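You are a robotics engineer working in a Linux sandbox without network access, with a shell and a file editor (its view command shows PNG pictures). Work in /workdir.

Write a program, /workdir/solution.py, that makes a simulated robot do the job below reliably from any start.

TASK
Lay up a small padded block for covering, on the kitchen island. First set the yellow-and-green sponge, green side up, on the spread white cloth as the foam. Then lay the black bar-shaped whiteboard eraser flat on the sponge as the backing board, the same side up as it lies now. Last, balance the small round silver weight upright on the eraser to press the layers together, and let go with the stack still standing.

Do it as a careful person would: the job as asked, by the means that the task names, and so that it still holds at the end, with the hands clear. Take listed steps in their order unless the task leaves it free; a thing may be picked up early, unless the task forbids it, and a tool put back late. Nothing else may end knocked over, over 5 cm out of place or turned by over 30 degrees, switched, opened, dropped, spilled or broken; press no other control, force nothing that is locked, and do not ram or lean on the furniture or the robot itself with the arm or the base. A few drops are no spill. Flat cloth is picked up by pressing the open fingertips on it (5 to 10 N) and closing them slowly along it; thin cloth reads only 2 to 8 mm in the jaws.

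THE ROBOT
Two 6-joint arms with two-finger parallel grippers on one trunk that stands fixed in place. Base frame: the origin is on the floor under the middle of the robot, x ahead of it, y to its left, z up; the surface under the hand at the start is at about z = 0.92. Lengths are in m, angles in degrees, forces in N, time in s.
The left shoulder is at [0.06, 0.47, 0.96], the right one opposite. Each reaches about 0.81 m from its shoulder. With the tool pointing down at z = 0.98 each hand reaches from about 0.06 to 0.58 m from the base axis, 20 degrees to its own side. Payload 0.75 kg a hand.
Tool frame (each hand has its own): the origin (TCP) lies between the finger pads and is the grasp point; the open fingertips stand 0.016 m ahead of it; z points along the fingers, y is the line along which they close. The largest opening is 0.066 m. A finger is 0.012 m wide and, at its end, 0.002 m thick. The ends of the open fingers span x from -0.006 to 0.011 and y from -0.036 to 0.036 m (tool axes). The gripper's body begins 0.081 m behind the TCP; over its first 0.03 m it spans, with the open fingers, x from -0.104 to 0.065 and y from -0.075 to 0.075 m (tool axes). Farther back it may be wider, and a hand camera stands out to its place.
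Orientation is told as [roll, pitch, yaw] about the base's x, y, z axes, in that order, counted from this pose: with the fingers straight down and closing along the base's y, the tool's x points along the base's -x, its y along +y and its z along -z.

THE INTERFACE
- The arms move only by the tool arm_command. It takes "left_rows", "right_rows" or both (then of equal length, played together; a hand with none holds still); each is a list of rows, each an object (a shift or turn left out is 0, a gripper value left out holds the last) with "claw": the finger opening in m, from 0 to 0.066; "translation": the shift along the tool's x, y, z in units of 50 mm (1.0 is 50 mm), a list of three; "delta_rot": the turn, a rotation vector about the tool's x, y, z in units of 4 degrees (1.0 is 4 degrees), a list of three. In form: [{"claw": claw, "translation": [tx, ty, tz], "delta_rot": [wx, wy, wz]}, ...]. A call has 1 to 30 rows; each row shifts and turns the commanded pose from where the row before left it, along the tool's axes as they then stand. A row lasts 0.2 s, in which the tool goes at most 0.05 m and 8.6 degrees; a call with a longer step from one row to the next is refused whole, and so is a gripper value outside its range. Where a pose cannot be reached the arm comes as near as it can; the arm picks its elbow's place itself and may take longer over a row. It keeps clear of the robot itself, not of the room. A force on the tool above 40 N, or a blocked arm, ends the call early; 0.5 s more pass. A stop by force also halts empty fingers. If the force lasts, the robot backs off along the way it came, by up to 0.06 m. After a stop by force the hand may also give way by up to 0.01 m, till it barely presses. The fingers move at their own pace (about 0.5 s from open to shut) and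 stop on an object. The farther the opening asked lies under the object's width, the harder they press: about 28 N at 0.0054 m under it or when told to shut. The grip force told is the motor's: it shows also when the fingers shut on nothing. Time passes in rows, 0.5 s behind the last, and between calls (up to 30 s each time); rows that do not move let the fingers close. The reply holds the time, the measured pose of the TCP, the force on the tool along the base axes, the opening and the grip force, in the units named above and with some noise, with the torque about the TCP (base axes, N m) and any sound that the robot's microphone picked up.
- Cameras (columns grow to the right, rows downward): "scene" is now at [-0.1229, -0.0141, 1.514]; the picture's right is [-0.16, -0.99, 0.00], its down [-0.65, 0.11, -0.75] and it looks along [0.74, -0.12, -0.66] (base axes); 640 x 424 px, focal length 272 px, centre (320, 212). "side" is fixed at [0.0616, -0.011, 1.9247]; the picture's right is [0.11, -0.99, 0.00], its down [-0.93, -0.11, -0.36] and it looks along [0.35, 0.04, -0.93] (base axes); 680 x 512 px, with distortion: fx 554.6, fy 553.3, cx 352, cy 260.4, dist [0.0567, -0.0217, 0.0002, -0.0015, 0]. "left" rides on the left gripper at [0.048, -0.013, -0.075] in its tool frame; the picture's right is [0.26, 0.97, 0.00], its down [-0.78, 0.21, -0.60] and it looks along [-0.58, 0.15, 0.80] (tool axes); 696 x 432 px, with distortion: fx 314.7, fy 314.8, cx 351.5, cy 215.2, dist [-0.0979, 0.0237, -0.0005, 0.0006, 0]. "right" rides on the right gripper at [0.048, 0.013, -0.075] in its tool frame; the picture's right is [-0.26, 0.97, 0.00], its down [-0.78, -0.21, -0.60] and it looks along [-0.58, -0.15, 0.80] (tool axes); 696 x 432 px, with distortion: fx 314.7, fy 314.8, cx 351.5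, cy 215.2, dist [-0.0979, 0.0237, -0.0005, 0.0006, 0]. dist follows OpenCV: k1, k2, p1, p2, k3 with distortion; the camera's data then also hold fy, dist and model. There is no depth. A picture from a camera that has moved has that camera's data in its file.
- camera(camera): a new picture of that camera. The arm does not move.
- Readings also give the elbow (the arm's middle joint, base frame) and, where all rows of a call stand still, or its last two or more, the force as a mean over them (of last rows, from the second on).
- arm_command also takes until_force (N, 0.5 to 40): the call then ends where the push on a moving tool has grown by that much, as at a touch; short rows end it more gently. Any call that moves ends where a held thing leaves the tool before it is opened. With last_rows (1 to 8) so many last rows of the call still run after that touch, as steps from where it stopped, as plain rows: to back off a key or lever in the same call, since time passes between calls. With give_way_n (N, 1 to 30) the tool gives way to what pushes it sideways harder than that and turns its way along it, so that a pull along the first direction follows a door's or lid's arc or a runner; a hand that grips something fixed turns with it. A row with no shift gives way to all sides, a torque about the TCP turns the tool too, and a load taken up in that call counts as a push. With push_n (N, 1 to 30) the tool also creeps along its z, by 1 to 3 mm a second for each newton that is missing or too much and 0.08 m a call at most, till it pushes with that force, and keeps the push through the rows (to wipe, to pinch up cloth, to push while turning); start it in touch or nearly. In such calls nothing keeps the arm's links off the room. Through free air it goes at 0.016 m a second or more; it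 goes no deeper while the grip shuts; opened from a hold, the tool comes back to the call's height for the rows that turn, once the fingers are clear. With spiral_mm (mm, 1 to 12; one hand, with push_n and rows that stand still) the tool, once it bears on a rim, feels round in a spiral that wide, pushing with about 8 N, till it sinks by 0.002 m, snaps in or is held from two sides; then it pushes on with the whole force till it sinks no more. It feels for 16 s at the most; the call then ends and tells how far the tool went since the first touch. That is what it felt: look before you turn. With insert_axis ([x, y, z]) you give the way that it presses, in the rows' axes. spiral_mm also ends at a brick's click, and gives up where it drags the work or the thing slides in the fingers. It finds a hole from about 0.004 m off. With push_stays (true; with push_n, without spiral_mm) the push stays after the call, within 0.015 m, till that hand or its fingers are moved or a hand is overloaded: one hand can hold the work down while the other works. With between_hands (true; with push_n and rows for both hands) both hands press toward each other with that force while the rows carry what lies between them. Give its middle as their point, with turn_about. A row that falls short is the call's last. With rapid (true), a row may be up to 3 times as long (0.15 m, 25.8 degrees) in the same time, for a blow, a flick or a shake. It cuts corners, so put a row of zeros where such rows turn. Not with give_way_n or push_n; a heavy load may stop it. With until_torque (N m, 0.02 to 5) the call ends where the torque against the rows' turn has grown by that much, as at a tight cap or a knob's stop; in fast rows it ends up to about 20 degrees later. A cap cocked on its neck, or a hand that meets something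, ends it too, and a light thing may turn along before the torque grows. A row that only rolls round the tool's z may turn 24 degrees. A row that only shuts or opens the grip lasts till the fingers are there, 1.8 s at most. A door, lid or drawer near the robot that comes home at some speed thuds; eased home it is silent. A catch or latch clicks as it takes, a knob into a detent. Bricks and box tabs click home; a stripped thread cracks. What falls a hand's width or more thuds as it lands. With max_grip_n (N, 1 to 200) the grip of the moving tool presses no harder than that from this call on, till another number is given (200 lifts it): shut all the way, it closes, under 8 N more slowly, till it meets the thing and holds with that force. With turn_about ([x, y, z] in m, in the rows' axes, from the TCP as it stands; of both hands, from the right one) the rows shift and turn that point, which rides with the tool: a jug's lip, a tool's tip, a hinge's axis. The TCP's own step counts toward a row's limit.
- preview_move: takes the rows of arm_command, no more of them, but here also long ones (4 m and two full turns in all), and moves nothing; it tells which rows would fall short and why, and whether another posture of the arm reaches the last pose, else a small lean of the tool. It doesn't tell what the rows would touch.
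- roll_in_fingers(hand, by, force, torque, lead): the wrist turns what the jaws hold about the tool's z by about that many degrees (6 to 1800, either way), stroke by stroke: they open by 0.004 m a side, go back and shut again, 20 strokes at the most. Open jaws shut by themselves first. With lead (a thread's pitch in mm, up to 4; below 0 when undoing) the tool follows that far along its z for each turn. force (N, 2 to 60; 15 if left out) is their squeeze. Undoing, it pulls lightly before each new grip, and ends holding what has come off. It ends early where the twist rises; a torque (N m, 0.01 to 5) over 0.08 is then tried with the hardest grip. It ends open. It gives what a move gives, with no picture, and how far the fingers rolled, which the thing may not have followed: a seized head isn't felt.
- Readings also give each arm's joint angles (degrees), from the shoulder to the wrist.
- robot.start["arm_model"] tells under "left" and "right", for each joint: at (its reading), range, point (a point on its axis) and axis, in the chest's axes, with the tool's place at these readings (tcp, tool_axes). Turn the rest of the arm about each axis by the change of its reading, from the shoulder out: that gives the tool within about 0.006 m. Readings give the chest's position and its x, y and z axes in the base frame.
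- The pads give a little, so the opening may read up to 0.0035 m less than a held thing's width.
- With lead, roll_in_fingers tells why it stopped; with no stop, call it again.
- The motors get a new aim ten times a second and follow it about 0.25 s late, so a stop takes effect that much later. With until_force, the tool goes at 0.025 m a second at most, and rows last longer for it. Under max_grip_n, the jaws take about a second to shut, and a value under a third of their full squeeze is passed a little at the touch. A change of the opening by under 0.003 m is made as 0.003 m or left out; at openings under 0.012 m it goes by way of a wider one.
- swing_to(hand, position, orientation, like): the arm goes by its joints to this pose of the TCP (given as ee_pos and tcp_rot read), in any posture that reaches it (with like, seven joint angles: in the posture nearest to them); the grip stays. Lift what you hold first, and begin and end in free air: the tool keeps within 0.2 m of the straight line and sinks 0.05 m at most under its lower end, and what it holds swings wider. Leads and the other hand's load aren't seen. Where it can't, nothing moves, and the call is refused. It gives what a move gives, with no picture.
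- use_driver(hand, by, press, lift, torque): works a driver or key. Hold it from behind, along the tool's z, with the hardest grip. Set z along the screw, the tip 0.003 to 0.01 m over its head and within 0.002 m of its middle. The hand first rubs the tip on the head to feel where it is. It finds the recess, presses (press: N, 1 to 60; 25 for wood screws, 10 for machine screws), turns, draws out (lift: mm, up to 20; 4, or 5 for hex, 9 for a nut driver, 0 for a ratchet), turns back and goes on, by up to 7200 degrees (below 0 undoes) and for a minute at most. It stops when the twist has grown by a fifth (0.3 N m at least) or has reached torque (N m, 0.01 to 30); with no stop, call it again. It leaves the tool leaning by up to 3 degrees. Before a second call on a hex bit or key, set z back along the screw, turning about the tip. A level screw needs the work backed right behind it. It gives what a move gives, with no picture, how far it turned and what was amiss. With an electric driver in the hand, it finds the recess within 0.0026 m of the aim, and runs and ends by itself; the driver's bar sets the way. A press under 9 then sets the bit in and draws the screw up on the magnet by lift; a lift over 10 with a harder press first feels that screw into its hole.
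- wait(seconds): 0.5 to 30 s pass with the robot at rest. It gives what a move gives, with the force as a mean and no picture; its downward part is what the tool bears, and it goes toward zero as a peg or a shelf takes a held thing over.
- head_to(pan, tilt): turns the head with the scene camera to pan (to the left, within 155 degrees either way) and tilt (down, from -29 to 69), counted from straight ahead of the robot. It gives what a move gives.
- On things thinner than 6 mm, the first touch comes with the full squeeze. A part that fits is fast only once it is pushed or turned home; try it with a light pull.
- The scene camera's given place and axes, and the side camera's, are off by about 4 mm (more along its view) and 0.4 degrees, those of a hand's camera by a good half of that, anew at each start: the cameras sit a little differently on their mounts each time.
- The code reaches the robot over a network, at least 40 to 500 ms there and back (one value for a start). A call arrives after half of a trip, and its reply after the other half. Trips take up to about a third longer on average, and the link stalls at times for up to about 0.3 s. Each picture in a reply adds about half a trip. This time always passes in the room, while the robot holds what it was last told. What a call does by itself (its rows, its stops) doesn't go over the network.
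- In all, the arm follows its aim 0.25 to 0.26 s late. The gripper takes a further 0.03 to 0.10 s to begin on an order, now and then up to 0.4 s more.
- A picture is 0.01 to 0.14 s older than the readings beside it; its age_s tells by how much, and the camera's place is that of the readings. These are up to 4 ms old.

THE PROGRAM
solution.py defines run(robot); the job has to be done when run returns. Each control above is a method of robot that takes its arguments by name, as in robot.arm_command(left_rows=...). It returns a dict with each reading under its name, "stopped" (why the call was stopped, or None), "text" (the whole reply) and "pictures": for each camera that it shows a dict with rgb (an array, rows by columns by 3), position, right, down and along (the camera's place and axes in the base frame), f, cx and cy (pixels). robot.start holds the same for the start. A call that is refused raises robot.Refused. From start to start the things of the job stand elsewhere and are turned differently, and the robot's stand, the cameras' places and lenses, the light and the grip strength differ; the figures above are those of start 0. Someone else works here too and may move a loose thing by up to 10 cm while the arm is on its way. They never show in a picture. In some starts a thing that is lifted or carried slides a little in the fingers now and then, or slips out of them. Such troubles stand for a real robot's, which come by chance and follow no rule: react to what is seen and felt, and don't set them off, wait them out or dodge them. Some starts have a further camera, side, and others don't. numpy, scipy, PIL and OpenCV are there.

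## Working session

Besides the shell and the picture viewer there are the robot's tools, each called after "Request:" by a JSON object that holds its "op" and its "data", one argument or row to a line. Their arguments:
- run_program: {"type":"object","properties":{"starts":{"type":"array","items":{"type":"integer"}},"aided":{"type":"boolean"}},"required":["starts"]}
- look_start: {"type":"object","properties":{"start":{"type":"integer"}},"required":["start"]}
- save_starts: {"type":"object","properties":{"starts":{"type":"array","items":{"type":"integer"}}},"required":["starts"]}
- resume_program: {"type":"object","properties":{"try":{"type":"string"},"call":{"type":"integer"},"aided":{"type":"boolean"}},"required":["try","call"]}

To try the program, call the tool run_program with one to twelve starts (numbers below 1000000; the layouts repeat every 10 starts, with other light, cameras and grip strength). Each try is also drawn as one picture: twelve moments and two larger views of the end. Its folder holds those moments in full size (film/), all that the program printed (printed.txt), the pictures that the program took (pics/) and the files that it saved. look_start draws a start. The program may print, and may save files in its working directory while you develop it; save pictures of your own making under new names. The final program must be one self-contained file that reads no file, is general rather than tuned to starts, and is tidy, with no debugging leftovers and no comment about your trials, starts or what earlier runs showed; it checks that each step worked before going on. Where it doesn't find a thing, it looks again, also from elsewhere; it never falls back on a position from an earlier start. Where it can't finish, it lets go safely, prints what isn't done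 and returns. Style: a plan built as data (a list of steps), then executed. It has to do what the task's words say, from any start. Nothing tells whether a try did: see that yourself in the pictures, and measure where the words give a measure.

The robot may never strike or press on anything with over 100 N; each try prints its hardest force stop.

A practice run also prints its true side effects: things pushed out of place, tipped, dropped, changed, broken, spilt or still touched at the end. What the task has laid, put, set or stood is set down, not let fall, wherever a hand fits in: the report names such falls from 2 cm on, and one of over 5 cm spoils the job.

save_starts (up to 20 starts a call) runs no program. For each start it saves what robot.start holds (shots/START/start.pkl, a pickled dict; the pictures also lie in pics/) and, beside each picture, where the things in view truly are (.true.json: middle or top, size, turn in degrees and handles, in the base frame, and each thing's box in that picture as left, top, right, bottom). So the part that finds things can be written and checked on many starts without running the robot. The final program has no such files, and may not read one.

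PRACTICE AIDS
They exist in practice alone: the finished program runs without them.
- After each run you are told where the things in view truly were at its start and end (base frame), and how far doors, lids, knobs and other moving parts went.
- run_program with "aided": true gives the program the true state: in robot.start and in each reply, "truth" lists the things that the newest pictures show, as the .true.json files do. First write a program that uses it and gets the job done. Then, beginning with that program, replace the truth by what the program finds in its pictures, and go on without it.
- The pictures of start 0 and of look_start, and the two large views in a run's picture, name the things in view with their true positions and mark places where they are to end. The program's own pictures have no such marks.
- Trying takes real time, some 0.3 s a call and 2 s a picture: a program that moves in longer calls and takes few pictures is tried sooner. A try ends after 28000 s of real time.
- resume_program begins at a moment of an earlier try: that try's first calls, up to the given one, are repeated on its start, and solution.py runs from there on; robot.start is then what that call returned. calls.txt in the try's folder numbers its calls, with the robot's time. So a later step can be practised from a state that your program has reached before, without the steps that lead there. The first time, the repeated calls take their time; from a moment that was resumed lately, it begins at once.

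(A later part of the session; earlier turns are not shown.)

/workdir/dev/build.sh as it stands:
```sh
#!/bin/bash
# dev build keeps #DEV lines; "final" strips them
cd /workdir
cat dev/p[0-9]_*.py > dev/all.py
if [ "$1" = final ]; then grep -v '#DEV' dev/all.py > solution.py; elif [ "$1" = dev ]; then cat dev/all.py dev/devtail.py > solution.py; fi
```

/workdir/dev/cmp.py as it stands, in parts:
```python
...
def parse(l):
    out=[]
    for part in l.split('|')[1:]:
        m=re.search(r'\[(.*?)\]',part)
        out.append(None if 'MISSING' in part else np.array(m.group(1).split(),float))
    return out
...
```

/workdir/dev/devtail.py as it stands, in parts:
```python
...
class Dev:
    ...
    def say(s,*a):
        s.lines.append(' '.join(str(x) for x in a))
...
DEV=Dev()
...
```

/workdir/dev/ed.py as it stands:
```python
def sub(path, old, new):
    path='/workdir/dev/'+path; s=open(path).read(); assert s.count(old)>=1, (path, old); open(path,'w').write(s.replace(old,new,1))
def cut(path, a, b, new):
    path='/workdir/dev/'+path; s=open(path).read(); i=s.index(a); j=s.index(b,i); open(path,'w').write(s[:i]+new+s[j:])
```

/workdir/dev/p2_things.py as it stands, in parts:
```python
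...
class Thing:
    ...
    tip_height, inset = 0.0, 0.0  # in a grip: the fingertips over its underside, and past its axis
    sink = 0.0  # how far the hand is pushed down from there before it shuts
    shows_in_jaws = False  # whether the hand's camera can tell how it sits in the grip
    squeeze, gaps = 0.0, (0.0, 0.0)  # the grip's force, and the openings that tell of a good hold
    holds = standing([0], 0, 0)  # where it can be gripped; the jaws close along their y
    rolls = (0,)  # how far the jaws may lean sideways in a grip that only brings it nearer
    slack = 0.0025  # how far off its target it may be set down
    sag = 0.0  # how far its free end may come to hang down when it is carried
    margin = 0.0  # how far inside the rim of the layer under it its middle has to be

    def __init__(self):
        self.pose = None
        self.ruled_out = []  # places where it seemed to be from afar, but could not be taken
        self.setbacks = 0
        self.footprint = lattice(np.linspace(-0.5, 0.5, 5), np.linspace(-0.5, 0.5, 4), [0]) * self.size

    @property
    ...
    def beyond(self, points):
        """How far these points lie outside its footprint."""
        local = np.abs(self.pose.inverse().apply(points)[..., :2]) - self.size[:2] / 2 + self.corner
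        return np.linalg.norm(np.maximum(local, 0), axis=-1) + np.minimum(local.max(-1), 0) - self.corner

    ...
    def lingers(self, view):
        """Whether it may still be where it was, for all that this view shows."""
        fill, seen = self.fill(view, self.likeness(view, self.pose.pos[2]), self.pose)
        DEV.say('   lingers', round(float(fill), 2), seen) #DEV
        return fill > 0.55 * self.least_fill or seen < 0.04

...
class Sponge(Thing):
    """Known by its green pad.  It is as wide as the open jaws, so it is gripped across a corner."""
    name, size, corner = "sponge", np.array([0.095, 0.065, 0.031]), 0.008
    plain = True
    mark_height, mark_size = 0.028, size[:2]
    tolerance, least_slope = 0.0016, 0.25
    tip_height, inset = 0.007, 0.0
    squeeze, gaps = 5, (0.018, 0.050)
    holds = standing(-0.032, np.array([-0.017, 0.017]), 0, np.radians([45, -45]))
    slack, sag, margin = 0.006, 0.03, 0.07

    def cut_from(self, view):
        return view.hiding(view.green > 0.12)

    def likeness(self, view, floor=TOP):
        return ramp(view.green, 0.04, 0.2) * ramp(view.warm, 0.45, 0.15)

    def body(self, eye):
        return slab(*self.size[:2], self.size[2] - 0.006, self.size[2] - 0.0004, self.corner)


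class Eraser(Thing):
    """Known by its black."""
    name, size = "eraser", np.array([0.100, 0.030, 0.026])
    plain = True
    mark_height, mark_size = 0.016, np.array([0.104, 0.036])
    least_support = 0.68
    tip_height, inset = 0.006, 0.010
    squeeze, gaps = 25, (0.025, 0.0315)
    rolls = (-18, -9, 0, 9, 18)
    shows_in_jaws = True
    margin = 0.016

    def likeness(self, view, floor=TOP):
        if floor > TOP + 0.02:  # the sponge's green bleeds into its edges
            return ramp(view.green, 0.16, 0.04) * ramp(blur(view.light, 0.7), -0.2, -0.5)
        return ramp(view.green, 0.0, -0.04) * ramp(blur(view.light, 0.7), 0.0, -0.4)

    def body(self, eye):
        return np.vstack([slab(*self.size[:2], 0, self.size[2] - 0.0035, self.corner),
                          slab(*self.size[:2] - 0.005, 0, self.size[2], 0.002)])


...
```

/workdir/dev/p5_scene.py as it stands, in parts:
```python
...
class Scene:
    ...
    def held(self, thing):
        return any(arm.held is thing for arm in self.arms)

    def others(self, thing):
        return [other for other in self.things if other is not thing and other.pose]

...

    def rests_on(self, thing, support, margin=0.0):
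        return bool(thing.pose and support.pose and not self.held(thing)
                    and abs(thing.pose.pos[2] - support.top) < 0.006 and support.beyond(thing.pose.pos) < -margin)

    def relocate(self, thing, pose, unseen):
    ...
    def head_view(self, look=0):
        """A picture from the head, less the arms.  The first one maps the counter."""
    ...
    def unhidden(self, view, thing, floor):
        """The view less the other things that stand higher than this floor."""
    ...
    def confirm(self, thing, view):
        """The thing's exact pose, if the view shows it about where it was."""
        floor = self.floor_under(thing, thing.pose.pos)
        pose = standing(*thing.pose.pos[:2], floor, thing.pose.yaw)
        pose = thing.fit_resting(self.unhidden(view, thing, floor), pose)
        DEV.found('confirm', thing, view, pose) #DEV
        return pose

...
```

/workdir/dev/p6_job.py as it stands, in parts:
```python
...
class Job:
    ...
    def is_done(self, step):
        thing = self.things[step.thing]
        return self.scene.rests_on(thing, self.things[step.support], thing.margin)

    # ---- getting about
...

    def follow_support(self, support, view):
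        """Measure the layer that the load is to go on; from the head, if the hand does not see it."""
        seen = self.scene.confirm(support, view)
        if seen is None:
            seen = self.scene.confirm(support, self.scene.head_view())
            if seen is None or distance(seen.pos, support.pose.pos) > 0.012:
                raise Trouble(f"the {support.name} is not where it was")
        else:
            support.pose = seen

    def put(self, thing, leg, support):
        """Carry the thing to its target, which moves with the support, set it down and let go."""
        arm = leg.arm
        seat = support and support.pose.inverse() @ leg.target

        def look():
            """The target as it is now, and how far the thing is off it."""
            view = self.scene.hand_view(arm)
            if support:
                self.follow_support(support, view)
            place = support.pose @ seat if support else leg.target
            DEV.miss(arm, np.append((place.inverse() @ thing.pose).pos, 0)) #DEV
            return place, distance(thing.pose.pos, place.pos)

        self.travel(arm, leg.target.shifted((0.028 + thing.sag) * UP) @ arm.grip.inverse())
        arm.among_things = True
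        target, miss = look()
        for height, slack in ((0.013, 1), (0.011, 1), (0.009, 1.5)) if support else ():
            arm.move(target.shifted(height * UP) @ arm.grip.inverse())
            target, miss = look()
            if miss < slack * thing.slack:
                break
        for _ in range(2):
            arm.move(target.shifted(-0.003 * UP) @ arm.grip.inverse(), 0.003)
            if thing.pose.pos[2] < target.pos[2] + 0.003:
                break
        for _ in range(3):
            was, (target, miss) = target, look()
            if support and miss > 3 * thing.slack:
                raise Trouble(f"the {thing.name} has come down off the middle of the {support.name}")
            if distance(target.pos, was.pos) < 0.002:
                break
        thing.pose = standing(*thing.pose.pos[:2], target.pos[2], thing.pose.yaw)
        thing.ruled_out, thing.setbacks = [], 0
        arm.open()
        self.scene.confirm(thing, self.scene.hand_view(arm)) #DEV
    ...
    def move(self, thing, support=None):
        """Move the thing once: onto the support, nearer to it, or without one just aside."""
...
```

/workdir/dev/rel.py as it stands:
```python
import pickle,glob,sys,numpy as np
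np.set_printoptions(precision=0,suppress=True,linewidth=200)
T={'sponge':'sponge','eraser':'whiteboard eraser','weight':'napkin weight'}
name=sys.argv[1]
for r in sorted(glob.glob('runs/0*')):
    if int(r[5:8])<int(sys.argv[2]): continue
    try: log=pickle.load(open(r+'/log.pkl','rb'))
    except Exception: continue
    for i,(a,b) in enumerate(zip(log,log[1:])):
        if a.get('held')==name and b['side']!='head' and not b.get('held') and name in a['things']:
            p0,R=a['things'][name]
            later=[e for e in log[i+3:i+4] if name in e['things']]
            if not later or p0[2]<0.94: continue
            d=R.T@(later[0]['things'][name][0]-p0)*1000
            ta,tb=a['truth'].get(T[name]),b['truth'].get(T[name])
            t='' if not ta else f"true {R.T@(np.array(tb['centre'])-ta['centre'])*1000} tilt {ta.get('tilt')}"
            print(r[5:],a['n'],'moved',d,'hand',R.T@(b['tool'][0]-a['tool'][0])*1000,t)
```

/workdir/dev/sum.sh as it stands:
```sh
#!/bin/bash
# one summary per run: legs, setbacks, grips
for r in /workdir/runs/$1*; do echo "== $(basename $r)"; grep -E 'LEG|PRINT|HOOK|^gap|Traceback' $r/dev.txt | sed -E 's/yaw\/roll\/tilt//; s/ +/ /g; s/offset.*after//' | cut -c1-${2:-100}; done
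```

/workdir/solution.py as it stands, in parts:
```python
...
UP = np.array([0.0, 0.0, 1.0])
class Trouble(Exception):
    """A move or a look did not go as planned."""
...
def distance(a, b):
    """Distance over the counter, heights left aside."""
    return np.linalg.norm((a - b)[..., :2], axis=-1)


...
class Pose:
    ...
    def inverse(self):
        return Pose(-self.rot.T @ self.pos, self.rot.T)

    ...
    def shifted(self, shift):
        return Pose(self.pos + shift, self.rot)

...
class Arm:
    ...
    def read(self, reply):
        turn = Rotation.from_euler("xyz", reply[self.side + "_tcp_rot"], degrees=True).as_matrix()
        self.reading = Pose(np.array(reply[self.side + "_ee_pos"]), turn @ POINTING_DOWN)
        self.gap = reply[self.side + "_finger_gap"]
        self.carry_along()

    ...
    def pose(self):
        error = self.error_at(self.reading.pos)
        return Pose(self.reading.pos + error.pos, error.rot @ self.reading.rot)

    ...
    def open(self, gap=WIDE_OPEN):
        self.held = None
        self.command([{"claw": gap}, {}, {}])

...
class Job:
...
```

```bash
cd /workdir; for r in 021_start4 022_start5 028_start33 028_start39 031_start30 031_start35; do echo "== $r"; grep -n -B6 -A0 'slipped' runs/$r/dev.txt | grep -E 'gap|STOP|slipped|miss' | sed -E 's/err .* bend/bend/' | cut -c1-150; done
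```

```text
== 021_start4
130-   miss [-0.6 -1.6 -1.4] 0.6
131-#40 right reg (72, 72) bend 56 gap 0.0659
133-   miss [-1.4  0.3  0.7] 0.2
134-gap 0.0386 26.4
135-STOPPED stopped in row 8 (right hand): the held thing left the tool; the commanded pose is now the measured one
136:PRINT Looking again: the weight has slipped out of the fingers
== 022_start5
103-   miss [-0.1 -0.2  0.1] 0.5
104-gap 0.0385 26.1
105-#33 left reg (117, 117) bend 101 gap 0.0385
107-STOPPED stopped in row 8 (left hand): the held thing left the tool; the commanded pose is now the measured one
108:PRINT Looking again: the weight has slipped out of the fingers
== 028_start33
120-   miss [-0.8 -0.4 -1.8] 0.5
121-gap 0.0377 25.8 offset [-1.  -1.3 -2.7] after [-0.2 -2.  -2.2]
122-STOPPED stopped in row 6 (left hand): the held thing left the tool; the commanded pose is now the measured one
123:PRINT Looking again: the weight has slipped out of the fingers
153-   miss [0.4 0.7 0.8] 0.3
154-gap 0.0377 25.7 offset [ 1.1  0.3 -0.3] after [ 1.1 -0.  -0.8]
155-STOPPED stopped in row 5 (left hand): the held thing left the tool; the commanded pose is now the measured one
156:PRINT Looking again: the weight has slipped out of the fingers
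194-   miss [-0.7 -0.7  4.6] 0.9
195-#52 left reg None bend 42 gap 0.066
197-   miss [ 0.3 -0.5  0.1] 0.1
198-gap 0.0405 26.0 offset [ 0.5 -1.8 -0.3] after [0.5 0.3 0.3]
199:PRINT Looking again: the weight has slipped out of the fingers
== 028_start39
129-   miss [-0.3  2.4  1.1] 0.1
130-#41 left reg (63, 65) bend 82 gap 0.066
132-   miss [ 0.5  0.9 -0.3] 0.1
133-gap 0.0386 25.4 offset [ 0.7  0.7 -0.9] after [ 0.5  0.4 -0.9]
134-STOPPED stopped in row 7 (left hand): the held thing left the tool; the commanded pose is now the measured one
135:PRINT Looking again: the weight has slipped out of the fingers
== 031_start30
105-   miss [ 3.5 -1.1 -0.3] 0.4
106-#34 right reg (35, 35) bend 52 gap 0.0659
108-   miss [-1.9  0.6  1.8] 0.4
109-gap 0.0386 27.4 offset [-1.3 -0.  -1.5] after [-1.1 -0.6 -1.4]
110-STOPPED stopped in row 8 (right hand): the held thing left the tool; the commanded pose is now the measured one
111:PRINT Looking again: the weight has slipped out of the fingers
125-   miss [ 0.8 -0.3  3.2] 0.6
126-#39 right reg (67, 72) bend 51 gap 0.0659
128-   miss [-0.1  1.  -0.2] 0.2
129-gap 0.0386 27.1 offset [-0.1  0.5 -0.8] after [ 1.  -1.4 -0.8]
130-STOPPED stopped in row 8 (right hand): the held thing left the tool; the commanded pose is now the measured one
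131:PRINT Looking again: the weight has slipped out of the fingers
== 031_start35
103-   miss [-0.8  1.2  0.2] 0.1
104-#33 left reg (48, 48) bend 100 gap 0.066
106-   miss [-1.3  0.2 -0.6] 0.3
107-gap 0.0385 25.8 offset [ 1.1 -0.5 -0.9] after [ 1.5  0.3 -0.8]
108-STOPPED stopped in row 7 (left hand): the held thing left the tool; the commanded pose is now the measured one
109:PRINT Looking again: the weight has slipped out of the fingers
120-   miss [-0.8  1.2 -0.2] 0.3
121-#37 left reg (66, 68) bend 105 gap 0.0658
123-   miss [ 0.4  0.3 -0.9] 0.1
124-gap 0.0387 25.8 offset [ 1.8  0.1 -0.8] after [ 2.4  0.9 -0.9]
125-STOPPED stopped in row 6 (left hand): the held thing left the tool; the commanded pose is now the measured one
126:PRINT Looking again: the weight has slipped out of the fingers
137-   miss [ 0.5 -1.9  2.1] 0.2
138-#41 left reg (71, 71) bend 106 gap 0.066
140-   miss [ 1.2 -0.3 -0.8] 0.3
141-gap 0.0387 25.8 offset [ 2.3 -0.6 -1. ] after [ 2.9 -1.  -0.8]
142-STOPPED stopped in row 7 (left hand): the held thing left the tool; the commanded pose is now the measured one
143:PRINT Looking again: the weight has slipped out of the fingers
```

```bash
cd /workdir; python dev/rel.py weight 28
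```

```text
028_start31 78 moved [-0.  0. -2.] hand [-1.  0. -3.] true [-0.  1. -1.] tilt 10
028_start35 63 moved [ 7.  1. -0.] hand [-2.  1. -8.] true [1. 3. 4.] tilt 14
028_start36 45 moved [-0.  1.  1.] hand [-0. -0. -0.] true [0. 0. 0.] tilt 1
028_start38 59 moved [ 0. -0.  1.] hand [1. 0. 2.] true [ 0. -0.  3.] tilt 2
028_start39 50 moved [-0. -0. -1.] hand [-0. -0. -0.] true [-1. -1.  1.] tilt 0
031_start30 47 moved [3. 6. 2.] hand [-1. -0. -2.] true [3. 6. 3.] tilt 4
031_start35 49 moved [-0.  0. -1.] hand [-0.  0.  0.] true [-1.  1.  0.] tilt 1
031_start37 48 moved [-4. -2.  2.] hand [ 0.  0. -0.] true [-0. -2. -1.] tilt 6
031_start44 47 moved [-0. -0. -0.] hand [ 0. -0.  0.] true [ 1. -1.  1.] tilt 0
037_start30 11 moved [ 10.  -4. -20.] hand [-31.  -2.  38.] true [ 11.  -4. -20.] tilt 1
037_start35 5 moved [  5.  -7. -29.] hand [-38.  -5.  43.] true [  7.  -7. -29.] tilt 1
037_start35 9 moved [ 21.  -1. -29.] hand [-22.  -2.  34.] true [ 20.  -2. -30.] tilt 0
037_start35 18 moved [  1. -58. -27.] hand [-11. -54.  38.] true [  1. -58. -29.] tilt 5
037_start35 22 moved [ 10.  -2. -27.] hand [-19.  -2.  38.] true [  9.  -2. -27.] tilt 0
037_start35 26 moved [ 15.   1. -28.] hand [-38.  -0.  40.] true [ 16.   0. -28.] tilt 0
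037_start35 34 moved [ 13.  -2. -28.] hand [ 4. -3. 35.] true [ 11.  -2. -29.] tilt 0
037_start35 38 moved [  6.  -1. -27.] hand [-20.  -2.  34.] true [  6.  -1. -27.] tilt 0
037_start35 46 moved [ 13.   6. -27.] hand [-17.   5.  39.] true [ 12.   6. -28.] tilt 0
037_start35 50 moved [ 16.   0. -27.] hand [-33.  -1.  42.] true [ 16.  -0. -28.] tilt 1
037_start35 54 moved [ 25.  -0. -30.] hand [23. -1. 28.] true [ 23.  -1. -30.] tilt 0
037_start35 58 moved [  7.   1. -27.] hand [-10.   1.  39.] true [  6.   0. -27.] tilt 0
037_start35 72 moved [ 13. -51. -29.] hand [-16. -53.  33.] true [ 13. -50. -33.] tilt 8
037_start35 76 moved [ 16.  -3. -27.] hand [ 3. -4. 36.] true [ 14.  -3. -27.] tilt 0
037_start35 80 moved [ 11.   2. -27.] hand [-27.   1.  38.] true [ 12.   2. -27.] tilt 0
037_start35 84 moved [ 14.  -2. -26.] hand [-9. -3. 39.] true [ 14.  -2. -27.] tilt 0
037_start35 88 moved [ 18.  -0. -27.] hand [-24.  -2.  34.] true [ 17.  -1. -28.] tilt 1
037_start35 92 moved [ 15.  -1. -27.] hand [-23.  -2.  41.] true [ 16.  -1. -27.] tilt 0
037_start35 96 moved [ 21.  -1. -27.] hand [-14.  -3.  33.] true [ 19.  -2. -28.] tilt 1
037_start35 100 moved [ 19.   3. -29.] hand [12. -2. 35.] true [ 17.   3. -29.] tilt 0
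037_start35 104 moved [  6.  -1. -26.] hand [-13.  -3.  40.] true [  4.  -1. -26.] tilt 0
037_start35 113 moved [ 14. -54. -30.] hand [-32. -50.  39.] true [ 15. -55. -32.] tilt 7
037_start35 121 moved [ 12.  -1. -28.] hand [-32.  -3.  40.] true [ 12.  -2. -28.] tilt 0
037_start35 129 moved [ 22.  -1. -31.] hand [-3. -1. 28.] true [ 19.  -1. -32.] tilt 0
037_start35 133 moved [ 12.  -1. -26.] hand [-37.  -1.  40.] true [ 13.  -1. -27.] tilt 0
037_start35 137 moved [ 20.   1. -29.] hand [-12.  -2.  35.] true [ 20.   1. -30.] tilt 0
037_start35 141 moved [ 18.  -2. -30.] hand [-17.  -4.  31.] true [ 16.  -3. -31.] tilt 0
037_start35 145 moved [ 16.  -2. -27.] hand [-26.  -3.  42.] true [ 16.  -2. -28.] tilt 0
037_start37 5 moved [  2.  -4. -23.] hand [-39.   0.  45.] true [  2.  -4. -24.] tilt 0
037_start37 9 moved [ 21.   0. -25.] hand [-19.   1.  34.] true [ 21.   0. -27.] tilt 0
037_start37 13 moved [ 15.   0. -24.] hand [ 3. -1. 40.] true [ 16.  -1. -26.] tilt 0
037_start37 17 moved [  9.   4. -20.] hand [-1.  4. 46.] true [  9.   3. -22.] tilt 1
037_start37 21 moved [  8.   1. -22.] hand [-21.   2.  41.] true [  8.   1. -23.] tilt 0
037_start37 25 moved [ 14.   2. -23.] hand [-37.   3.  40.] true [ 14.   2. -24.] tilt 0
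037_start37 48 moved [  6.  -4. -21.] hand [-22.  -1.  44.] true [  6.  -4. -23.] tilt 0
037_start5 5 moved [  4.  -1. -28.] hand [-37.  -1.  43.] true [  5.  -1. -29.] tilt 0
037_start5 9 moved [ 21.   0. -28.] hand [-22.  -1.  33.] true [ 21.  -0. -29.] tilt 0
037_start5 13 moved [ 18.  -3. -27.] hand [ 6. -5. 33.] true [ 17.  -3. -28.] tilt 0
037_start5 17 moved [ 10.  -0. -28.] hand [-5. -1. 39.] true [  8.  -1. -28.] tilt 0
037_start5 21 moved [  7.   1. -27.] hand [-22.  -0.  39.] true [  7.   1. -28.] tilt 0
037_start5 25 moved [ 15.   3. -28.] hand [-35.   2.  41.] true [ 16.   3. -29.] tilt 0
038_start15 5 moved [  4. -36. -29.] hand [-24. -25.  39.] true [  5. -37. -29.] tilt 0
038_start15 9 moved [ 10.  -0. -27.] hand [-14.   5.  38.] true [ 11.  -1. -27.] tilt 0
038_start15 13 moved [ 13.   2. -26.] hand [-10.   3.  38.] true [ 15.   1. -27.] tilt 0
038_start15 17 moved [ 15.  -1. -27.] hand [ -5. -20.  40.] true [ 17.  -0. -27.] tilt 1
038_start15 21 moved [ 17.   0. -27.] hand [-12.  -2.  37.] true [ 18.   1. -28.] tilt 1
038_start15 25 moved [ 17.  -1. -25.] hand [-12.   6.  43.] true [ 17.  -1. -26.] tilt 1
038_start15 29 moved [ 13.  -0. -28.] hand [-15.  -4.  37.] true [ 15.  -1. -28.] tilt 0
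038_start15 33 moved [ 15.  -1. -29.] hand [-11.   4.  37.] true [ 17.  -1. -29.] tilt 1
038_start15 37 moved [ 14.   1. -27.] hand [-13. -10.  39.] true [ 14.   1. -27.] tilt 0
038_start15 41 moved [ 15.   2. -27.] hand [-11.   3.  38.] true [ 17.   1. -28.] tilt 1
038_start15 45 moved [ 15.  -0. -26.] hand [-5. 19. 38.] true [ 17.  -1. -27.] tilt 0
038_start15 49 moved [ 12.  -1. -26.] hand [ -5. -21.  42.] true [ 15.  -0. -27.] tilt 0
038_start15 54 moved [ 15.   2. -26.] hand [-4. 21. 38.] true [ 18.   1. -27.] tilt 1
038_start15 58 moved [ 14.   1. -28.] hand [ -7. -18.  41.] true [ 17.   1. -28.] tilt 0
038_start15 62 moved [ 15.   1. -27.] hand [-10.  14.  38.] true [ 17.   1. -27.] tilt 0
038_start15 66 moved [ 15.  -2. -27.] hand [ -7. -18.  40.] true [ 17.  -2. -28.] tilt 0
038_start15 70 moved [ 13.  -1. -27.] hand [-13.   7.  40.] true [ 15.  -1. -27.] tilt 1
038_start15 74 moved [ 15.   2. -27.] hand [-13.   8.  40.] true [ 16.   2. -27.] tilt 1
038_start15 78 moved [ 13.  -3. -28.] hand [-13.  -6.  37.] true [ 16.  -3. -29.] tilt 0
038_start15 82 moved [ 15.   2. -27.] hand [-10.  11.  38.] true [ 17.   1. -27.] tilt 1
038_start15 86 moved [ 14.  -2. -28.] hand [-13.  -6.  35.] true [ 16.  -2. -29.] tilt 0
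038_start15 90 moved [ 14.  -0. -28.] hand [-10. -14.  42.] true [ 16.  -0. -29.] tilt 0
038_start15 94 moved [ 16.   1. -26.] hand [-11.   1.  40.] true [ 17.   1. -27.] tilt 0
038_start21 5 moved [ -0. -37. -28.] hand [-31. -27.  37.] true [ -2. -38. -28.] tilt 0
038_start21 9 moved [ 13.  -1. -27.] hand [-18.   5.  37.] true [ 13.  -2. -28.] tilt 1
038_start21 13 moved [ 17.   0. -29.] hand [-15.   2.  38.] true [ 18.   0. -30.] tilt 0
038_start21 17 moved [ 14.   4. -28.] hand [ -9. -10.  44.] true [ 15.   4. -29.] tilt 0
038_start21 21 moved [ 17.   0. -28.] hand [-10.  -1.  41.] true [ 17.  -0. -28.] tilt 0
038_start21 25 moved [ 15.   1. -30.] hand [-13.   8.  36.] true [ 15.   1. -31.] tilt 0
038_start21 29 moved [ 18.  -1. -30.] hand [-12.  -1.  38.] true [ 17.  -1. -30.] tilt 0
038_start21 33 moved [ 17.  -3. -28.] hand [-14.   3.  38.] true [ 16.  -3. -29.] tilt 1
038_start21 37 moved [ 13.   2. -27.] hand [-14.  -6.  40.] true [ 13.   3. -28.] tilt 0
038_start21 41 moved [ 18.  -1. -28.] hand [-12.   3.  37.] true [ 16.  -1. -28.] tilt 0
038_start21 45 moved [ 17.  -1. -28.] hand [-10.  15.  39.] true [ 16.  -1. -28.] tilt 0
038_start21 49 moved [ 15.   1. -29.] hand [ -7. -14.  42.] true [ 16.   2. -29.] tilt 1
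038_start21 53 moved [ 18.   0. -28.] hand [-9. 19. 37.] true [ 18.  -1. -28.] tilt 1
038_start21 57 moved [ 10.  -1. -27.] hand [-13. -14.  43.] true [ 10.  -0. -28.] tilt 0
038_start21 61 moved [ 22.  -2. -28.] hand [-9. 12. 38.] true [ 22.  -2. -28.] tilt 1
038_start21 65 moved [ 13.  -3. -27.] hand [-12. -13.  42.] true [ 13.  -2. -29.] tilt 0
038_start21 69 moved [ 17.   0. -26.] hand [-13.   8.  41.] true [ 16.   1. -27.] tilt 1
038_start21 73 moved [ 18.  -1. -29.] hand [-12.   4.  38.] true [ 18.  -2. -29.] tilt 0
038_start21 77 moved [ 18.   2. -28.] hand [-14.  -0.  38.] true [ 16.   1. -29.] tilt 0
038_start21 81 moved [ 12.  -1. -28.] hand [-16.   9.  36.] true [ 13.  -2. -29.] tilt 1
038_start21 85 moved [ 19.   1. -27.] hand [-14.   1.  39.] true [ 18.   0. -28.] tilt 0
038_start21 89 moved [ 19.   2. -27.] hand [-9. -7. 45.] true [ 18.   1. -28.] tilt 1
038_start21 93 moved [ 12.   0. -27.] hand [-17.   1.  39.] true [ 13.   0. -28.] tilt 0
038_start29 5 moved [  1. -37. -24.] hand [-25. -25.  45.] true [  2. -37. -24.] tilt 1
038_start29 9 moved [ 17.  -2. -25.] hand [-14.   5.  41.] true [ 16.  -1. -25.] tilt 1
038_start29 18 moved [ 25.   4. -25.] hand [  1. -10.  43.] true [ 25.   4. -25.] tilt 1
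038_start29 22 moved [ 17.  -1. -26.] hand [-9. -4. 41.] true [ 18.  -1. -26.] tilt 0
038_start29 26 moved [ 17.   1. -26.] hand [-10.   7.  43.] true [ 17.   0. -26.] tilt 1
038_start29 34 moved [ 27.  -1. -25.] hand [-2.  5. 40.] true [ 27.  -0. -25.] tilt 1
038_start29 38 moved [ 17.   1. -26.] hand [-13.  -7.  39.] true [ 17.   1. -26.] tilt 1
038_start29 42 moved [ 16.  -2. -25.] hand [-12.   1.  41.] true [ 16.  -1. -25.] tilt 1
038_start29 46 moved [ 18.  -3. -25.] hand [-7. 16. 40.] true [ 19.  -3. -24.] tilt 3
038_start29 50 moved [ 16.   2. -25.] hand [ -7. -15.  44.] true [ 17.   1. -24.] tilt 1
038_start29 61 moved [ 21.   3. -25.] hand [ -4. -11.  45.] true [ 20.   3. -25.] tilt 1
038_start29 65 moved [ 18.   1. -25.] hand [-11.  14.  41.] true [ 19.   1. -26.] tilt 1
038_start29 69 moved [ 15.   1. -26.] hand [-10. -12.  43.] true [ 16.   1. -26.] tilt 1
038_start29 73 moved [ 17.  -1. -28.] hand [-12.   7.  40.] true [ 19.  -0. -28.] tilt 0
038_start29 77 moved [ 15.   1. -24.] hand [-12.   7.  43.] true [ 16.   0. -24.] tilt 1
038_start29 81 moved [ 17.  -1. -24.] hand [-12.  -2.  43.] true [ 17.  -0. -24.] tilt 1
038_start29 85 moved [ 16.  -2. -27.] hand [-14.   6.  39.] true [ 16.  -2. -27.] tilt 1
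038_start29 89 moved [ 16.   0. -25.] hand [-10.  -0.  41.] true [ 16.   2. -25.] tilt 1
038_start29 93 moved [ 18.   1. -26.] hand [-8. -7. 43.] true [ 18.   1. -26.] tilt 1
038_start29 97 moved [ 15.  -1. -26.] hand [-12.   1.  42.] true [ 16.  -1. -26.] tilt 1
041_start100 38 moved [-0. -0. -1.] hand [-0. -0. -1.] true [130. -35. -62.] tilt 1
041_start102 46 moved [1. 1. 1.] hand [-1.  0.  0.] true [ 1.  1. -0.] tilt 0
041_start107 32 moved [-0. -0. -2.] hand [ 0. -1. -2.] true [0. 0. 0.] tilt 0
```

```bash
cd /workdir/dev; cat ed.py; python - <<'E'
from ed import *
sub('p2_things.py',"    margin = 0.0  # how far inside the rim of the layer under it its middle has to be","    leeway = 0.03  # how far off the middle of the layer under it it may come to rest")
sub('p2_things.py',"slack, sag, margin = 0.006, 0.03, 0.07","slack, sag, leeway = 0.006, 0.03, 0.035")
sub('p2_things.py',"    margin = 0.016\n","    slack, leeway = 0.0035, 0.014\n")
sub('p5_scene.py','''    def rests_on(self, thing, support, margin=0.0):
        return bool(thing.pose and support.pose and not self.held(thing)
                    and abs(thing.pose.pos[2] - support.top) < 0.006 and support.beyond(thing.pose.pos) < -margin)
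''','''    def rests_on(self, thing, support):
        return bool(thing.pose and support.pose and not self.held(thing)
                    and abs(thing.pose.pos[2] - support.top) < 0.006 and support.beyond(thing.pose.pos) < 0)
''')
sub('p6_job.py','''        thing = self.things[step.thing]
        return self.scene.rests_on(thing, self.things[step.support], thing.margin)
''','''        """Whether the layer rests on the middle of its support; one that bears the next is given more leeway."""
        thing, support = self.things[step.thing], self.things[step.support]
        laden = any(self.scene.rests_on(other, thing) for other in self.scene.others(thing))
        leeway = thing.leeway * (1.5 if laden else 1.0)
        return self.scene.rests_on(thing, support) and distance(thing.pose.pos, support.pose.pos) < leeway
''')
cut('p6_job.py','    def follow_support(','    def put(','''    def follow_support(self, support, view, landed):
        """Measure the layer that the load is to go on; from the head, if the hand does not see it.

        Once the load has landed and hides much of it, a glimpse will do.
        """
        seen = self.scene.confirm(support, view)
        if seen:
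            support.pose = seen
            return
        seen = self.scene.confirm(support, self.scene.head_view())
        glimpsed = landed and support.lingers(self.scene.unhidden(view, support, support.pose.pos[2]))
        if not (distance(seen.pos, support.pose.pos) < 0.012 if seen else glimpsed):
            raise Trouble(f"the {support.name} is not where it was")

''')
sub('p6_job.py','def look():','def look(landed=False):')
sub('p6_job.py','self.follow_support(support, view)\n','self.follow_support(support, view, landed)\n')
sub('p6_job.py','''        for _ in range(2):
            arm.move(target.shifted(-0.003 * UP) @ arm.grip.inverse(), 0.003)
''','''        press = 0.0 if support else 0.003  # a sponge that is pressed in throws the load off as it is let go
        for _ in range(2):
            arm.move(target.shifted(-press * UP) @ arm.grip.inverse(), 0.003)
''')
sub('p6_job.py','(target, miss) = target, look()','(target, miss) = target, look(landed=True)')
E
sed -n '/def follow_support/,/one move toward/p' p6_job.py; ./build.sh dev; python -c "import ast;ast.parse(open('/workdir/solution.py').read())"
```

```text
def sub(path, old, new):
    path='/workdir/dev/'+path; s=open(path).read(); assert s.count(old)>=1, (path, old); open(path,'w').write(s.replace(old,new,1))
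def cut(path, a, b, new):
    path='/workdir/dev/'+path; s=open(path).read(); i=s.index(a); j=s.index(b,i); open(path,'w').write(s[:i]+new+s[j:])
    def follow_support(self, support, view, landed):
        """Measure the layer that the load is to go on; from the head, if the hand does not see it.

        Once the load has landed and hides much of it, a glimpse will do.
        """
        seen = self.scene.confirm(support, view)
        if seen:
            support.pose = seen
            return
        seen = self.scene.confirm(support, self.scene.head_view())
        glimpsed = landed and support.lingers(self.scene.unhidden(view, support, support.pose.pos[2]))
        if not (distance(seen.pos, support.pose.pos) < 0.012 if seen else glimpsed):
            raise Trouble(f"the {support.name} is not where it was")

    def put(self, thing, leg, support):
        """Carry the thing to its target, which moves with the support, set it down and let go."""
        arm = leg.arm
        seat = support and support.pose.inverse() @ leg.target

        def look(landed=False):
            """The target as it is now, and how far the thing is off it."""
            view = self.scene.hand_view(arm)
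            if support:
                self.follow_support(support, view, landed)
            place = support.pose @ seat if support else leg.target
            DEV.miss(arm, np.append((place.inverse() @ thing.pose).pos, 0)) #DEV
            return place, distance(thing.pose.pos, place.pos)

        self.travel(arm, leg.target.shifted((0.028 + thing.sag) * UP) @ arm.grip.inverse())
        arm.among_things = True
        target, miss = look()
        for height, slack in ((0.013, 1), (0.011, 1), (0.009, 1.5)) if support else ():
            arm.move(target.shifted(height * UP) @ arm.grip.inverse())
            target, miss = look()
            if miss < slack * thing.slack:
                break
        press = 0.0 if support else 0.003  # a sponge that is pressed in throws the load off as it is let go
        for _ in range(2):
            arm.move(target.shifted(-press * UP) @ arm.grip.inverse(), 0.003)
            if thing.pose.pos[2] < target.pos[2] + 0.003:
                break
        for _ in range(3):
            was, (target, miss) = target, look(landed=True)
            if support and miss > 3 * thing.slack:
                raise Trouble(f"the {thing.name} has come down off the middle of the {support.name}")
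            if distance(target.pos, was.pos) < 0.002:
                break
        thing.pose = standing(*thing.pose.pos[:2], target.pos[2], thing.pose.yaw)
        thing.ruled_out, thing.setbacks = [], 0
        arm.open()
        self.scene.confirm(thing, self.scene.hand_view(arm)) #DEV
        arm.move(drawn_back(arm.pose, 0.05))
        arm.among_things = False
        thing.pose = self.scene.confirm(thing, self.scene.hand_view(arm)) or thing.pose

    # ---- one move toward a step
```

```bash
cd /workdir/dev; cat > off_hook.py <<'E'

# lay the eraser off the sponge's middle once, to exercise the second try
_goals=Job.goals
def _off(thing, support, seen=[]):
    poses,costs=_goals(thing,support)
    if thing.name=='eraser' and not getattr(thing,'was_put',0):
        sign=1 if int(abs(support.pose.pos[0])*1e7)%2 else -1
        poses=poses.shifted(support.pose.rot@np.array([0.024*sign,0.006,0]))
    return poses,costs
Job.goals=staticmethod(_off)
_put=Job.put
def _put2(self,thing,leg,support):
    _put(self,thing,leg,support)
    if support: thing.was_put=1; DEV.say('HOOK put',thing.name,(support.pose.inverse()@thing.pose).pos*1000)
Job.put=_put2
E
./build.sh dev; cat off_hook.py >> ../solution.py
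```

```text
(no output)
```

Request:
{"op": "run_program", "data": {
  "starts": [110,111,112,113],
  "aided": true
}}

```text
start 110: the program ran to its end; ended at 193 s after 117 calls; force stops 2, the hardest at 40 N; side effects: none; picture: runs/042_start110/film.png
truly, at the start (base frame, m): sponge middle [0.491, -0.319, 0.936]; dish cloth middle [0.523, -0.132, 0.923], its own corners [[0.41, -0.043, 0.924], [0.431, -0.239, 0.923], [0.629, -0.218, 0.923], [0.607, -0.022, 0.923]], 100% lying open; whiteboard eraser middle [0.37, -0.307, 0.933], turned -72.0 degrees; napkin weight middle [0.588, 0.063, 0.933], turned -139.0 degrees; squeezed lime wedge middle [0.537, -0.57, 0.952], turned -90.0 degrees; squeezed lime wedge middle [0.567, -0.63, 0.952], turned -40.0 degrees; butcher block board middle [0.497, -0.695, 0.932], turned -90.0 degrees
truly, at the end (base frame, m): sponge middle [0.528, -0.134, 0.941]; dish cloth middle [0.522, -0.134, 0.923], its own corners [[0.41, -0.043, 0.924], [0.429, -0.239, 0.923], [0.627, -0.221, 0.923], [0.608, -0.025, 0.923]], 100% lying open; whiteboard eraser middle [0.535, -0.133, 0.97], turned 20.0 degrees; napkin weight middle [0.534, -0.132, 0.996], turned 168.0 degrees; butcher block board middle [0.497, -0.695, 0.932], turned -90.0 degrees; squeezed lime wedge middle [0.537, -0.57, 0.952], turned -90.0 degrees; squeezed lime wedge middle [0.537, -0.69, 0.952], turned 10.0 degrees; squeezed lime wedge middle [0.567, -0.63, 0.952], turned -40.0 degrees
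Looking again: the weight has been moved
Looking again: the left arm was stopped: stopped in row 6 (left hand): the force on the tool passed its limit at 40 N (the readings are from after the stop); the commanded pose is now the measured one
Looking again: the left arm was stopped: stopped in row 5 (left hand): the force on the tool passed its limit at 40 N (the readings are from after the stop); the commanded pose is now the measured one
Done: the stack stands, and the hands are clear.

start 111: the program ran to its end; ended at 196 s after 110 calls; force stops 0; side effects: none; picture: runs/042_start111/film.png
truly, at the start (base frame, m): sponge middle [0.493, -0.069, 0.936]; dish cloth middle [0.573, 0.168, 0.923], its own corners [[0.46, 0.257, 0.924], [0.481, 0.061, 0.923], [0.679, 0.082, 0.923], [0.657, 0.278, 0.923]], 100% lying open; whiteboard eraser middle [0.366, 0.072, 0.933], turned -163.0 degrees; napkin weight middle [0.412, 0.244, 0.933], turned 11.0 degrees; squeezed lime wedge middle [0.477, -0.27, 0.952], turned -90.0 degrees; squeezed lime wedge middle [0.507, -0.33, 0.952], turned -40.0 degrees; butcher block board middle [0.437, -0.395, 0.932], turned -90.0 degrees; squeezed lime wedge middle [0.477, -0.39, 0.952], turned 10.0 degrees
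truly, at the end (base frame, m): sponge middle [0.585, 0.166, 0.941]; dish cloth middle [0.573, 0.168, 0.923], its own corners [[0.46, 0.257, 0.924], [0.481, 0.061, 0.923], [0.679, 0.082, 0.923], [0.657, 0.278, 0.923]], 100% lying open; whiteboard eraser middle [0.588, 0.163, 0.97], turned 132.0 degrees; napkin weight middle [0.589, 0.161, 0.996], turned 10.0 degrees; butcher block board middle [0.437, -0.395, 0.932], turned -90.0 degrees; squeezed lime wedge middle [0.477, -0.39, 0.952], turned 10.0 degrees; squeezed lime wedge middle [0.507, -0.33, 0.952], turned -40.0 degrees; squeezed lime wedge middle [0.477, -0.27, 0.952], turned -90.0 degrees
Done: the stack stands, and the hands are clear.

start 112: the program ran to its end; ended at 277 s after 122 calls; force stops 0; side effects: none; picture: runs/042_start112/film.png
truly, at the start (base frame, m): sponge middle [0.692, -0.238, 0.936]; dish cloth middle [0.523, -0.082, 0.923], its own corners [[0.41, 0.007, 0.924], [0.431, -0.189, 0.923], [0.629, -0.168, 0.923], [0.607, 0.028, 0.923]], 100% lying open; whiteboard eraser middle [0.41, -0.315, 0.933], turned -113.0 degrees; napkin weight middle [0.685, 0.109, 0.933], turned -160.0 degrees
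truly, at the end (base frame, m): sponge middle [0.532, -0.085, 0.941]; dish cloth middle [0.545, -0.076, 0.923], its own corners [[0.434, 0.014, 0.924], [0.451, -0.182, 0.923], [0.649, -0.164, 0.923], [0.631, 0.032, 0.923]], 100% lying open; whiteboard eraser middle [0.532, -0.085, 0.97], turned -123.0 degrees; napkin weight middle [0.534, -0.084, 0.996], turned 108.0 degrees; butcher block board middle [0.607, -0.645, 0.932], turned -90.0 degrees; squeezed lime wedge middle [0.647, -0.64, 0.952], turned 10.0 degrees; squeezed lime wedge middle [0.647, -0.52, 0.952], turned -90.0 degrees; squeezed lime wedge middle [0.677, -0.58, 0.952], turned -40.0 degrees
Looking again: the weight has slipped out of the fingers
Done: the stack stands, and the hands are clear.

start 113: the program ran to its end; ended at 250 s after 125 calls; force stops 0; side effects: none; picture: runs/042_start113/film.png
truly, at the start (base frame, m): sponge middle [0.629, -0.312, 0.936]; dish cloth middle [0.523, -0.082, 0.923], its own corners [[0.41, 0.007, 0.924], [0.431, -0.189, 0.923], [0.629, -0.168, 0.923], [0.607, 0.028, 0.923]], 100% lying open; whiteboard eraser middle [0.503, -0.324, 0.933], turned -147.0 degrees; napkin weight middle [0.526, 0.094, 0.933], turned -55.0 degrees; squeezed lime wedge middle [0.673, -0.52, 0.952], turned -90.0 degrees; butcher block board middle [0.633, -0.645, 0.932], turned -90.0 degrees; squeezed lime wedge middle [0.703, -0.58, 0.952], turned -40.0 degrees; squeezed lime wedge middle [0.673, -0.64, 0.952], turned 10.0 degrees
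truly, at the end (base frame, m): sponge middle [0.529, -0.079, 0.941]; dish cloth middle [0.527, -0.079, 0.923], its own corners [[0.414, 0.01, 0.924], [0.436, -0.186, 0.923], [0.633, -0.165, 0.923], [0.611, 0.031, 0.923]], 100% lying open; whiteboard eraser middle [0.529, -0.078, 0.97], turned -151.0 degrees; napkin weight middle [0.532, -0.078, 0.996], turned -87.0 degrees; butcher block board middle [0.633, -0.645, 0.932], turned -90.0 degrees; squeezed lime wedge middle [0.673, -0.64, 0.952], turned 10.0 degrees; squeezed lime wedge middle [0.673, -0.52, 0.952], turned -90.0 degrees
Looking again: the weight has slipped out of the fingers
Done: the stack stands, and the hands are clear.
```

```bash
cd /workdir; dev/sum.sh 042_ 130; grep -n -B14 -A3 STOPPED runs/042_start110/dev.txt | cut -c1-170 | head -70
```

```text
== 042_start110
LEG sponge stack right cost 0.22 [ 21.3 0. -15. ] -> [ 34. 0. -15.] to [ 539.2 -130.3 925. ]
gap 0.0359 3.2  [-1. -0.4 -3.4]
LEG eraser stack right cost 1.23 [-113.5 0. -30. ] -> [-17.7 0. -30. ] to [ 563.3 -116.8 956.7]
gap 0.0294 21.5  [ 0.9 -0.6 -2.2]
HOOK put eraser [26.6 6.5 31.8]
LEG eraser stack right cost 0.74 [-17.1 0. -30. ] -> [-17.4 0. -30. ] to [ 544.3 -130.1 956.5]
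gap 0.0294 21.8  [ 1.8 -1. -0.6]
HOOK put eraser [ 9. -0.9 31.8]
LEG weight shift left cost 3.42 [-10.3 0. -40. ] -> [ -9. 0. -40.] to [390. 30. 920.]
PRINT Looking again: the weight has been moved
LEG weight shift left cost 5.85 [ 4.8 0. -50. ] -> [ 18.3 0. -50. ] to [390. 30. 920.]
gap 0.0389 21.6  [1.7 2.6 0.8]
PRINT Looking again: the left arm was stopped: stopped in row 6 (left hand): the force on the tool passed its limit at 40 N (the r
PRINT Looking again: the left arm was stopped: stopped in row 5 (left hand): the force on the tool passed its limit at 40 N (the r
LEG weight shift left cost 4.30 [ 3.9 -0.2 -48.6] -> [ -9.6 0. -50. ] to [390. 30. 920.]
LEG weight stack right cost 0.56 [-11.8 0. -25. ] -> [-16.9 0. -25. ] to [ 549.3 -131.6 982.4]
gap 0.0389 22.2  [ 2. -1.2 0.2]
HOOK put weight [-0.9 1.8 26. ]
PRINT Done: the stack stands, and the hands are clear.
== 042_start111
LEG sponge shift right cost 1.87 [ 35.7 0. -10. ] -> [ 81.3 0. -10. ] to [390. -60. 920.]
gap 0.0345 3.1  [-2.1 1.1 -1.6]
LEG sponge stack left cost 0.41 [ -2.7 0. -20. ] -> [ 35.1 0. -20. ] to [568.8 154.8 924.9]
gap 0.0313 3.5  [-1.7 0.4 -5. ]
LEG eraser stack left cost 0.80 [ 76.9 0. -20. ] -> [-21.1 0. -20. ] to [563.5 175.6 955.2]
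gap 0.0293 23.0  [-0.7 0.6 -1.5]
HOOK put eraser [-23.3 6.9 25.6]
LEG eraser stack left cost 0.68 [-21.3 -0.2 -30.9] -> [-18.8 0. -30. ] to [574.1 154.2 955.9]
gap 0.029 23.1  [1.9 1.5 1. ]
HOOK put eraser [ 4.6 -1.8 27.5]
LEG weight stack left cost 0.83 [-12.7 0. -30. ] -> [-19. 0. -30.] to [578.1 147.8 978.4]
gap 0.0386 25.9  [-1.1 -3.5 -2. ]
HOOK put weight [-1.2 -1.8 26.2]
PRINT Done: the stack stands, and the hands are clear.
== 042_start112
LEG sponge stack right cost 0.95 [ 3.8 0. -30. ] -> [-37.3 0. -30. ] to [522. -75.7 924.9]
gap 0.0337 3.3  [ 1. -2.8 0.8]
LEG eraser stack right cost 1.24 [ 56.9 0. -35. ] -> [ 22.6 0. -35. ] to [537.8 -55.5 955.9]
gap 0.0292 24.1  [-1. -0.1 -2.7]
HOOK put eraser [27.7 6.4 30.7]
LEG eraser stack right cost 1.08 [ 19.3 0. -35. ] -> [ 21.4 0. -35. ] to [527.9 -77.8 955.5]
gap 0.0292 24.7  [4.4 0. 0.2]
HOOK put eraser [ 0.1 0.5 30.8]
LEG weight shift left cost 4.80 [ 0. 0. -45.] -> [ -8.7 0. -45. ] to [360. 60. 920.]
gap 0.0388 28.4  [ 0.9 -4.5 -0.2]
PRINT Looking again: the weight has slipped out of the fingers
LEG weight shift left cost 4.42 [ 1.4 0. -45. ] -> [ -3.4 0. -45. ] to [360. 0. 920.]
gap 0.0388 28.2  [ 1.4 -0.3 0.7]
LEG weight stack right cost 0.82 [ 3. 0. -30.] -> [ 3. 0. -30.] to [527.9 -77. 981.3]
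gap 0.0388 28.4  [1.6 0.6 0.7]
HOOK put weight [ 0.8 -0.3 26. ]
PRINT Done: the stack stands, and the hands are clear.
== 042_start113
LEG sponge stack right cost 0.37 [ 9.7 0. -20. ] -> [ 35. 0. -20.] to [525.9 -82.3 924.9]
gap 0.0342 3.0  [ 2.2 -2.2 -0. ]
LEG eraser stack right cost 0.42 [ 14.2 0. -20. ] -> [-14.6 0. -20. ] to [501.5 -84.9 955.2]
gap 0.0291 23.5  [ 0.9 0.4 -1.6]
HOOK put eraser [-29.5 5.7 30.6]
LEG eraser stack right cost 0.65 [-15.7 0. -25. ] -> [-11.4 0. -25. ] to [526.3 -78.6 955.7]
gap 0.0291 22.5  [ 1.9 -0.6 2.5]
HOOK put eraser [ 1.7 -0.3 30.9]
LEG weight shift left cost 2.42 [ -6.2 0. -20. ] -> [ -7.2 0. -20. ] to [360. 60. 920.]
gap 0.0384 30.4  [ 2. 0. -0.5]
LEG weight stack right cost 0.76 [-18.3 0. -30. ] -> [-13.7 0. -30. ] to [529.5 -78.4 981.6]
gap 0.0384 29.8  [ 0.8 -0.6 0.4]
PRINT Looking again: the weight has slipped out of the fingers
LEG weight stack right cost 0.76 [-19.2 0. -30. ] -> [-13.7 0. -30. ] to [529.5 -78.4 981.6]
gap 0.0384 29.6  [2.1 1.3 0.3]
HOOK put weight [ 1.1 -0.7 26.3]
PRINT Done: the stack stands, and the hands are clear.
113-   confirm weight (0.49, 0.6) None dt None 
114-   search weight (0.83, 0.25) [678.  64. 920.] 0 dt [12.  7.] 0.97
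115-LEG weight shift left cost 5.85 yaw/roll/tilt [  4.8   0.  -50. ] -> [ 18.3   0.  -50. ] to [390.  30. 920.]
116-#35 left reg (210, 220) err [ 3.6 15.   8.3] [-4.6 -2.6  2.5] bend 45 gap 0.0659
117-   confirm weight (0.62, 0.83, 1.0) [684.   63.9 920.4] -30 dt [18.   6.9] 
118-#36 left reg (170, 189) err [ 3.8 15.4  7. ] [-4.6 -2.7  2.4] bend 29 gap 0.0659
119-   confirm weight (0.62, 0.83, 1.0) None dt None 
120-   search weight (0.64, 0.67, 1.0) [683.   64.1 920.5] 0 dt [17.   7.1] 0.61
121-   miss [ 1.3  0.1 -1.3] 0.5
122-#37 left reg (27, 35) err [ 3.4 15.8  5.7] [-4.4 -3.3  2.6] bend 18 gap 0.0659
123-   confirm weight (0.64, 0.67, 1.0) None dt None 
124-   lingers 0.67 1.0
125-   miss [-0.   0.6  0.8] 0.7
126-gap 0.0389 21.6 offset [1.2 1.7 0.9] after [1.7 2.6 0.8]
127:STOPPED stopped in row 6 (left hand): the force on the tool passed its limit at 40 N (the readings are from after the stop); the commanded pose is now the measured on
128-PRINT Looking again: the left arm was stopped: stopped in row 6 (left hand): the force on the tool passed its limit at 40 N (the readings are from after the stop); th
129:STOPPED stopped in row 5 (left hand): the force on the tool passed its limit at 40 N (the readings are from after the stop); the commanded pose is now the measured on
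130-PRINT Looking again: the left arm was stopped: stopped in row 5 (left hand): the force on the tool passed its limit at 40 N (the readings are from after the stop); th
131-#38 head 0
132-   confirm cloth (1.0, 0.89, 0.6) [ 538.3 -132.3  919.9] 5 dt [16.3  1.7] 
```

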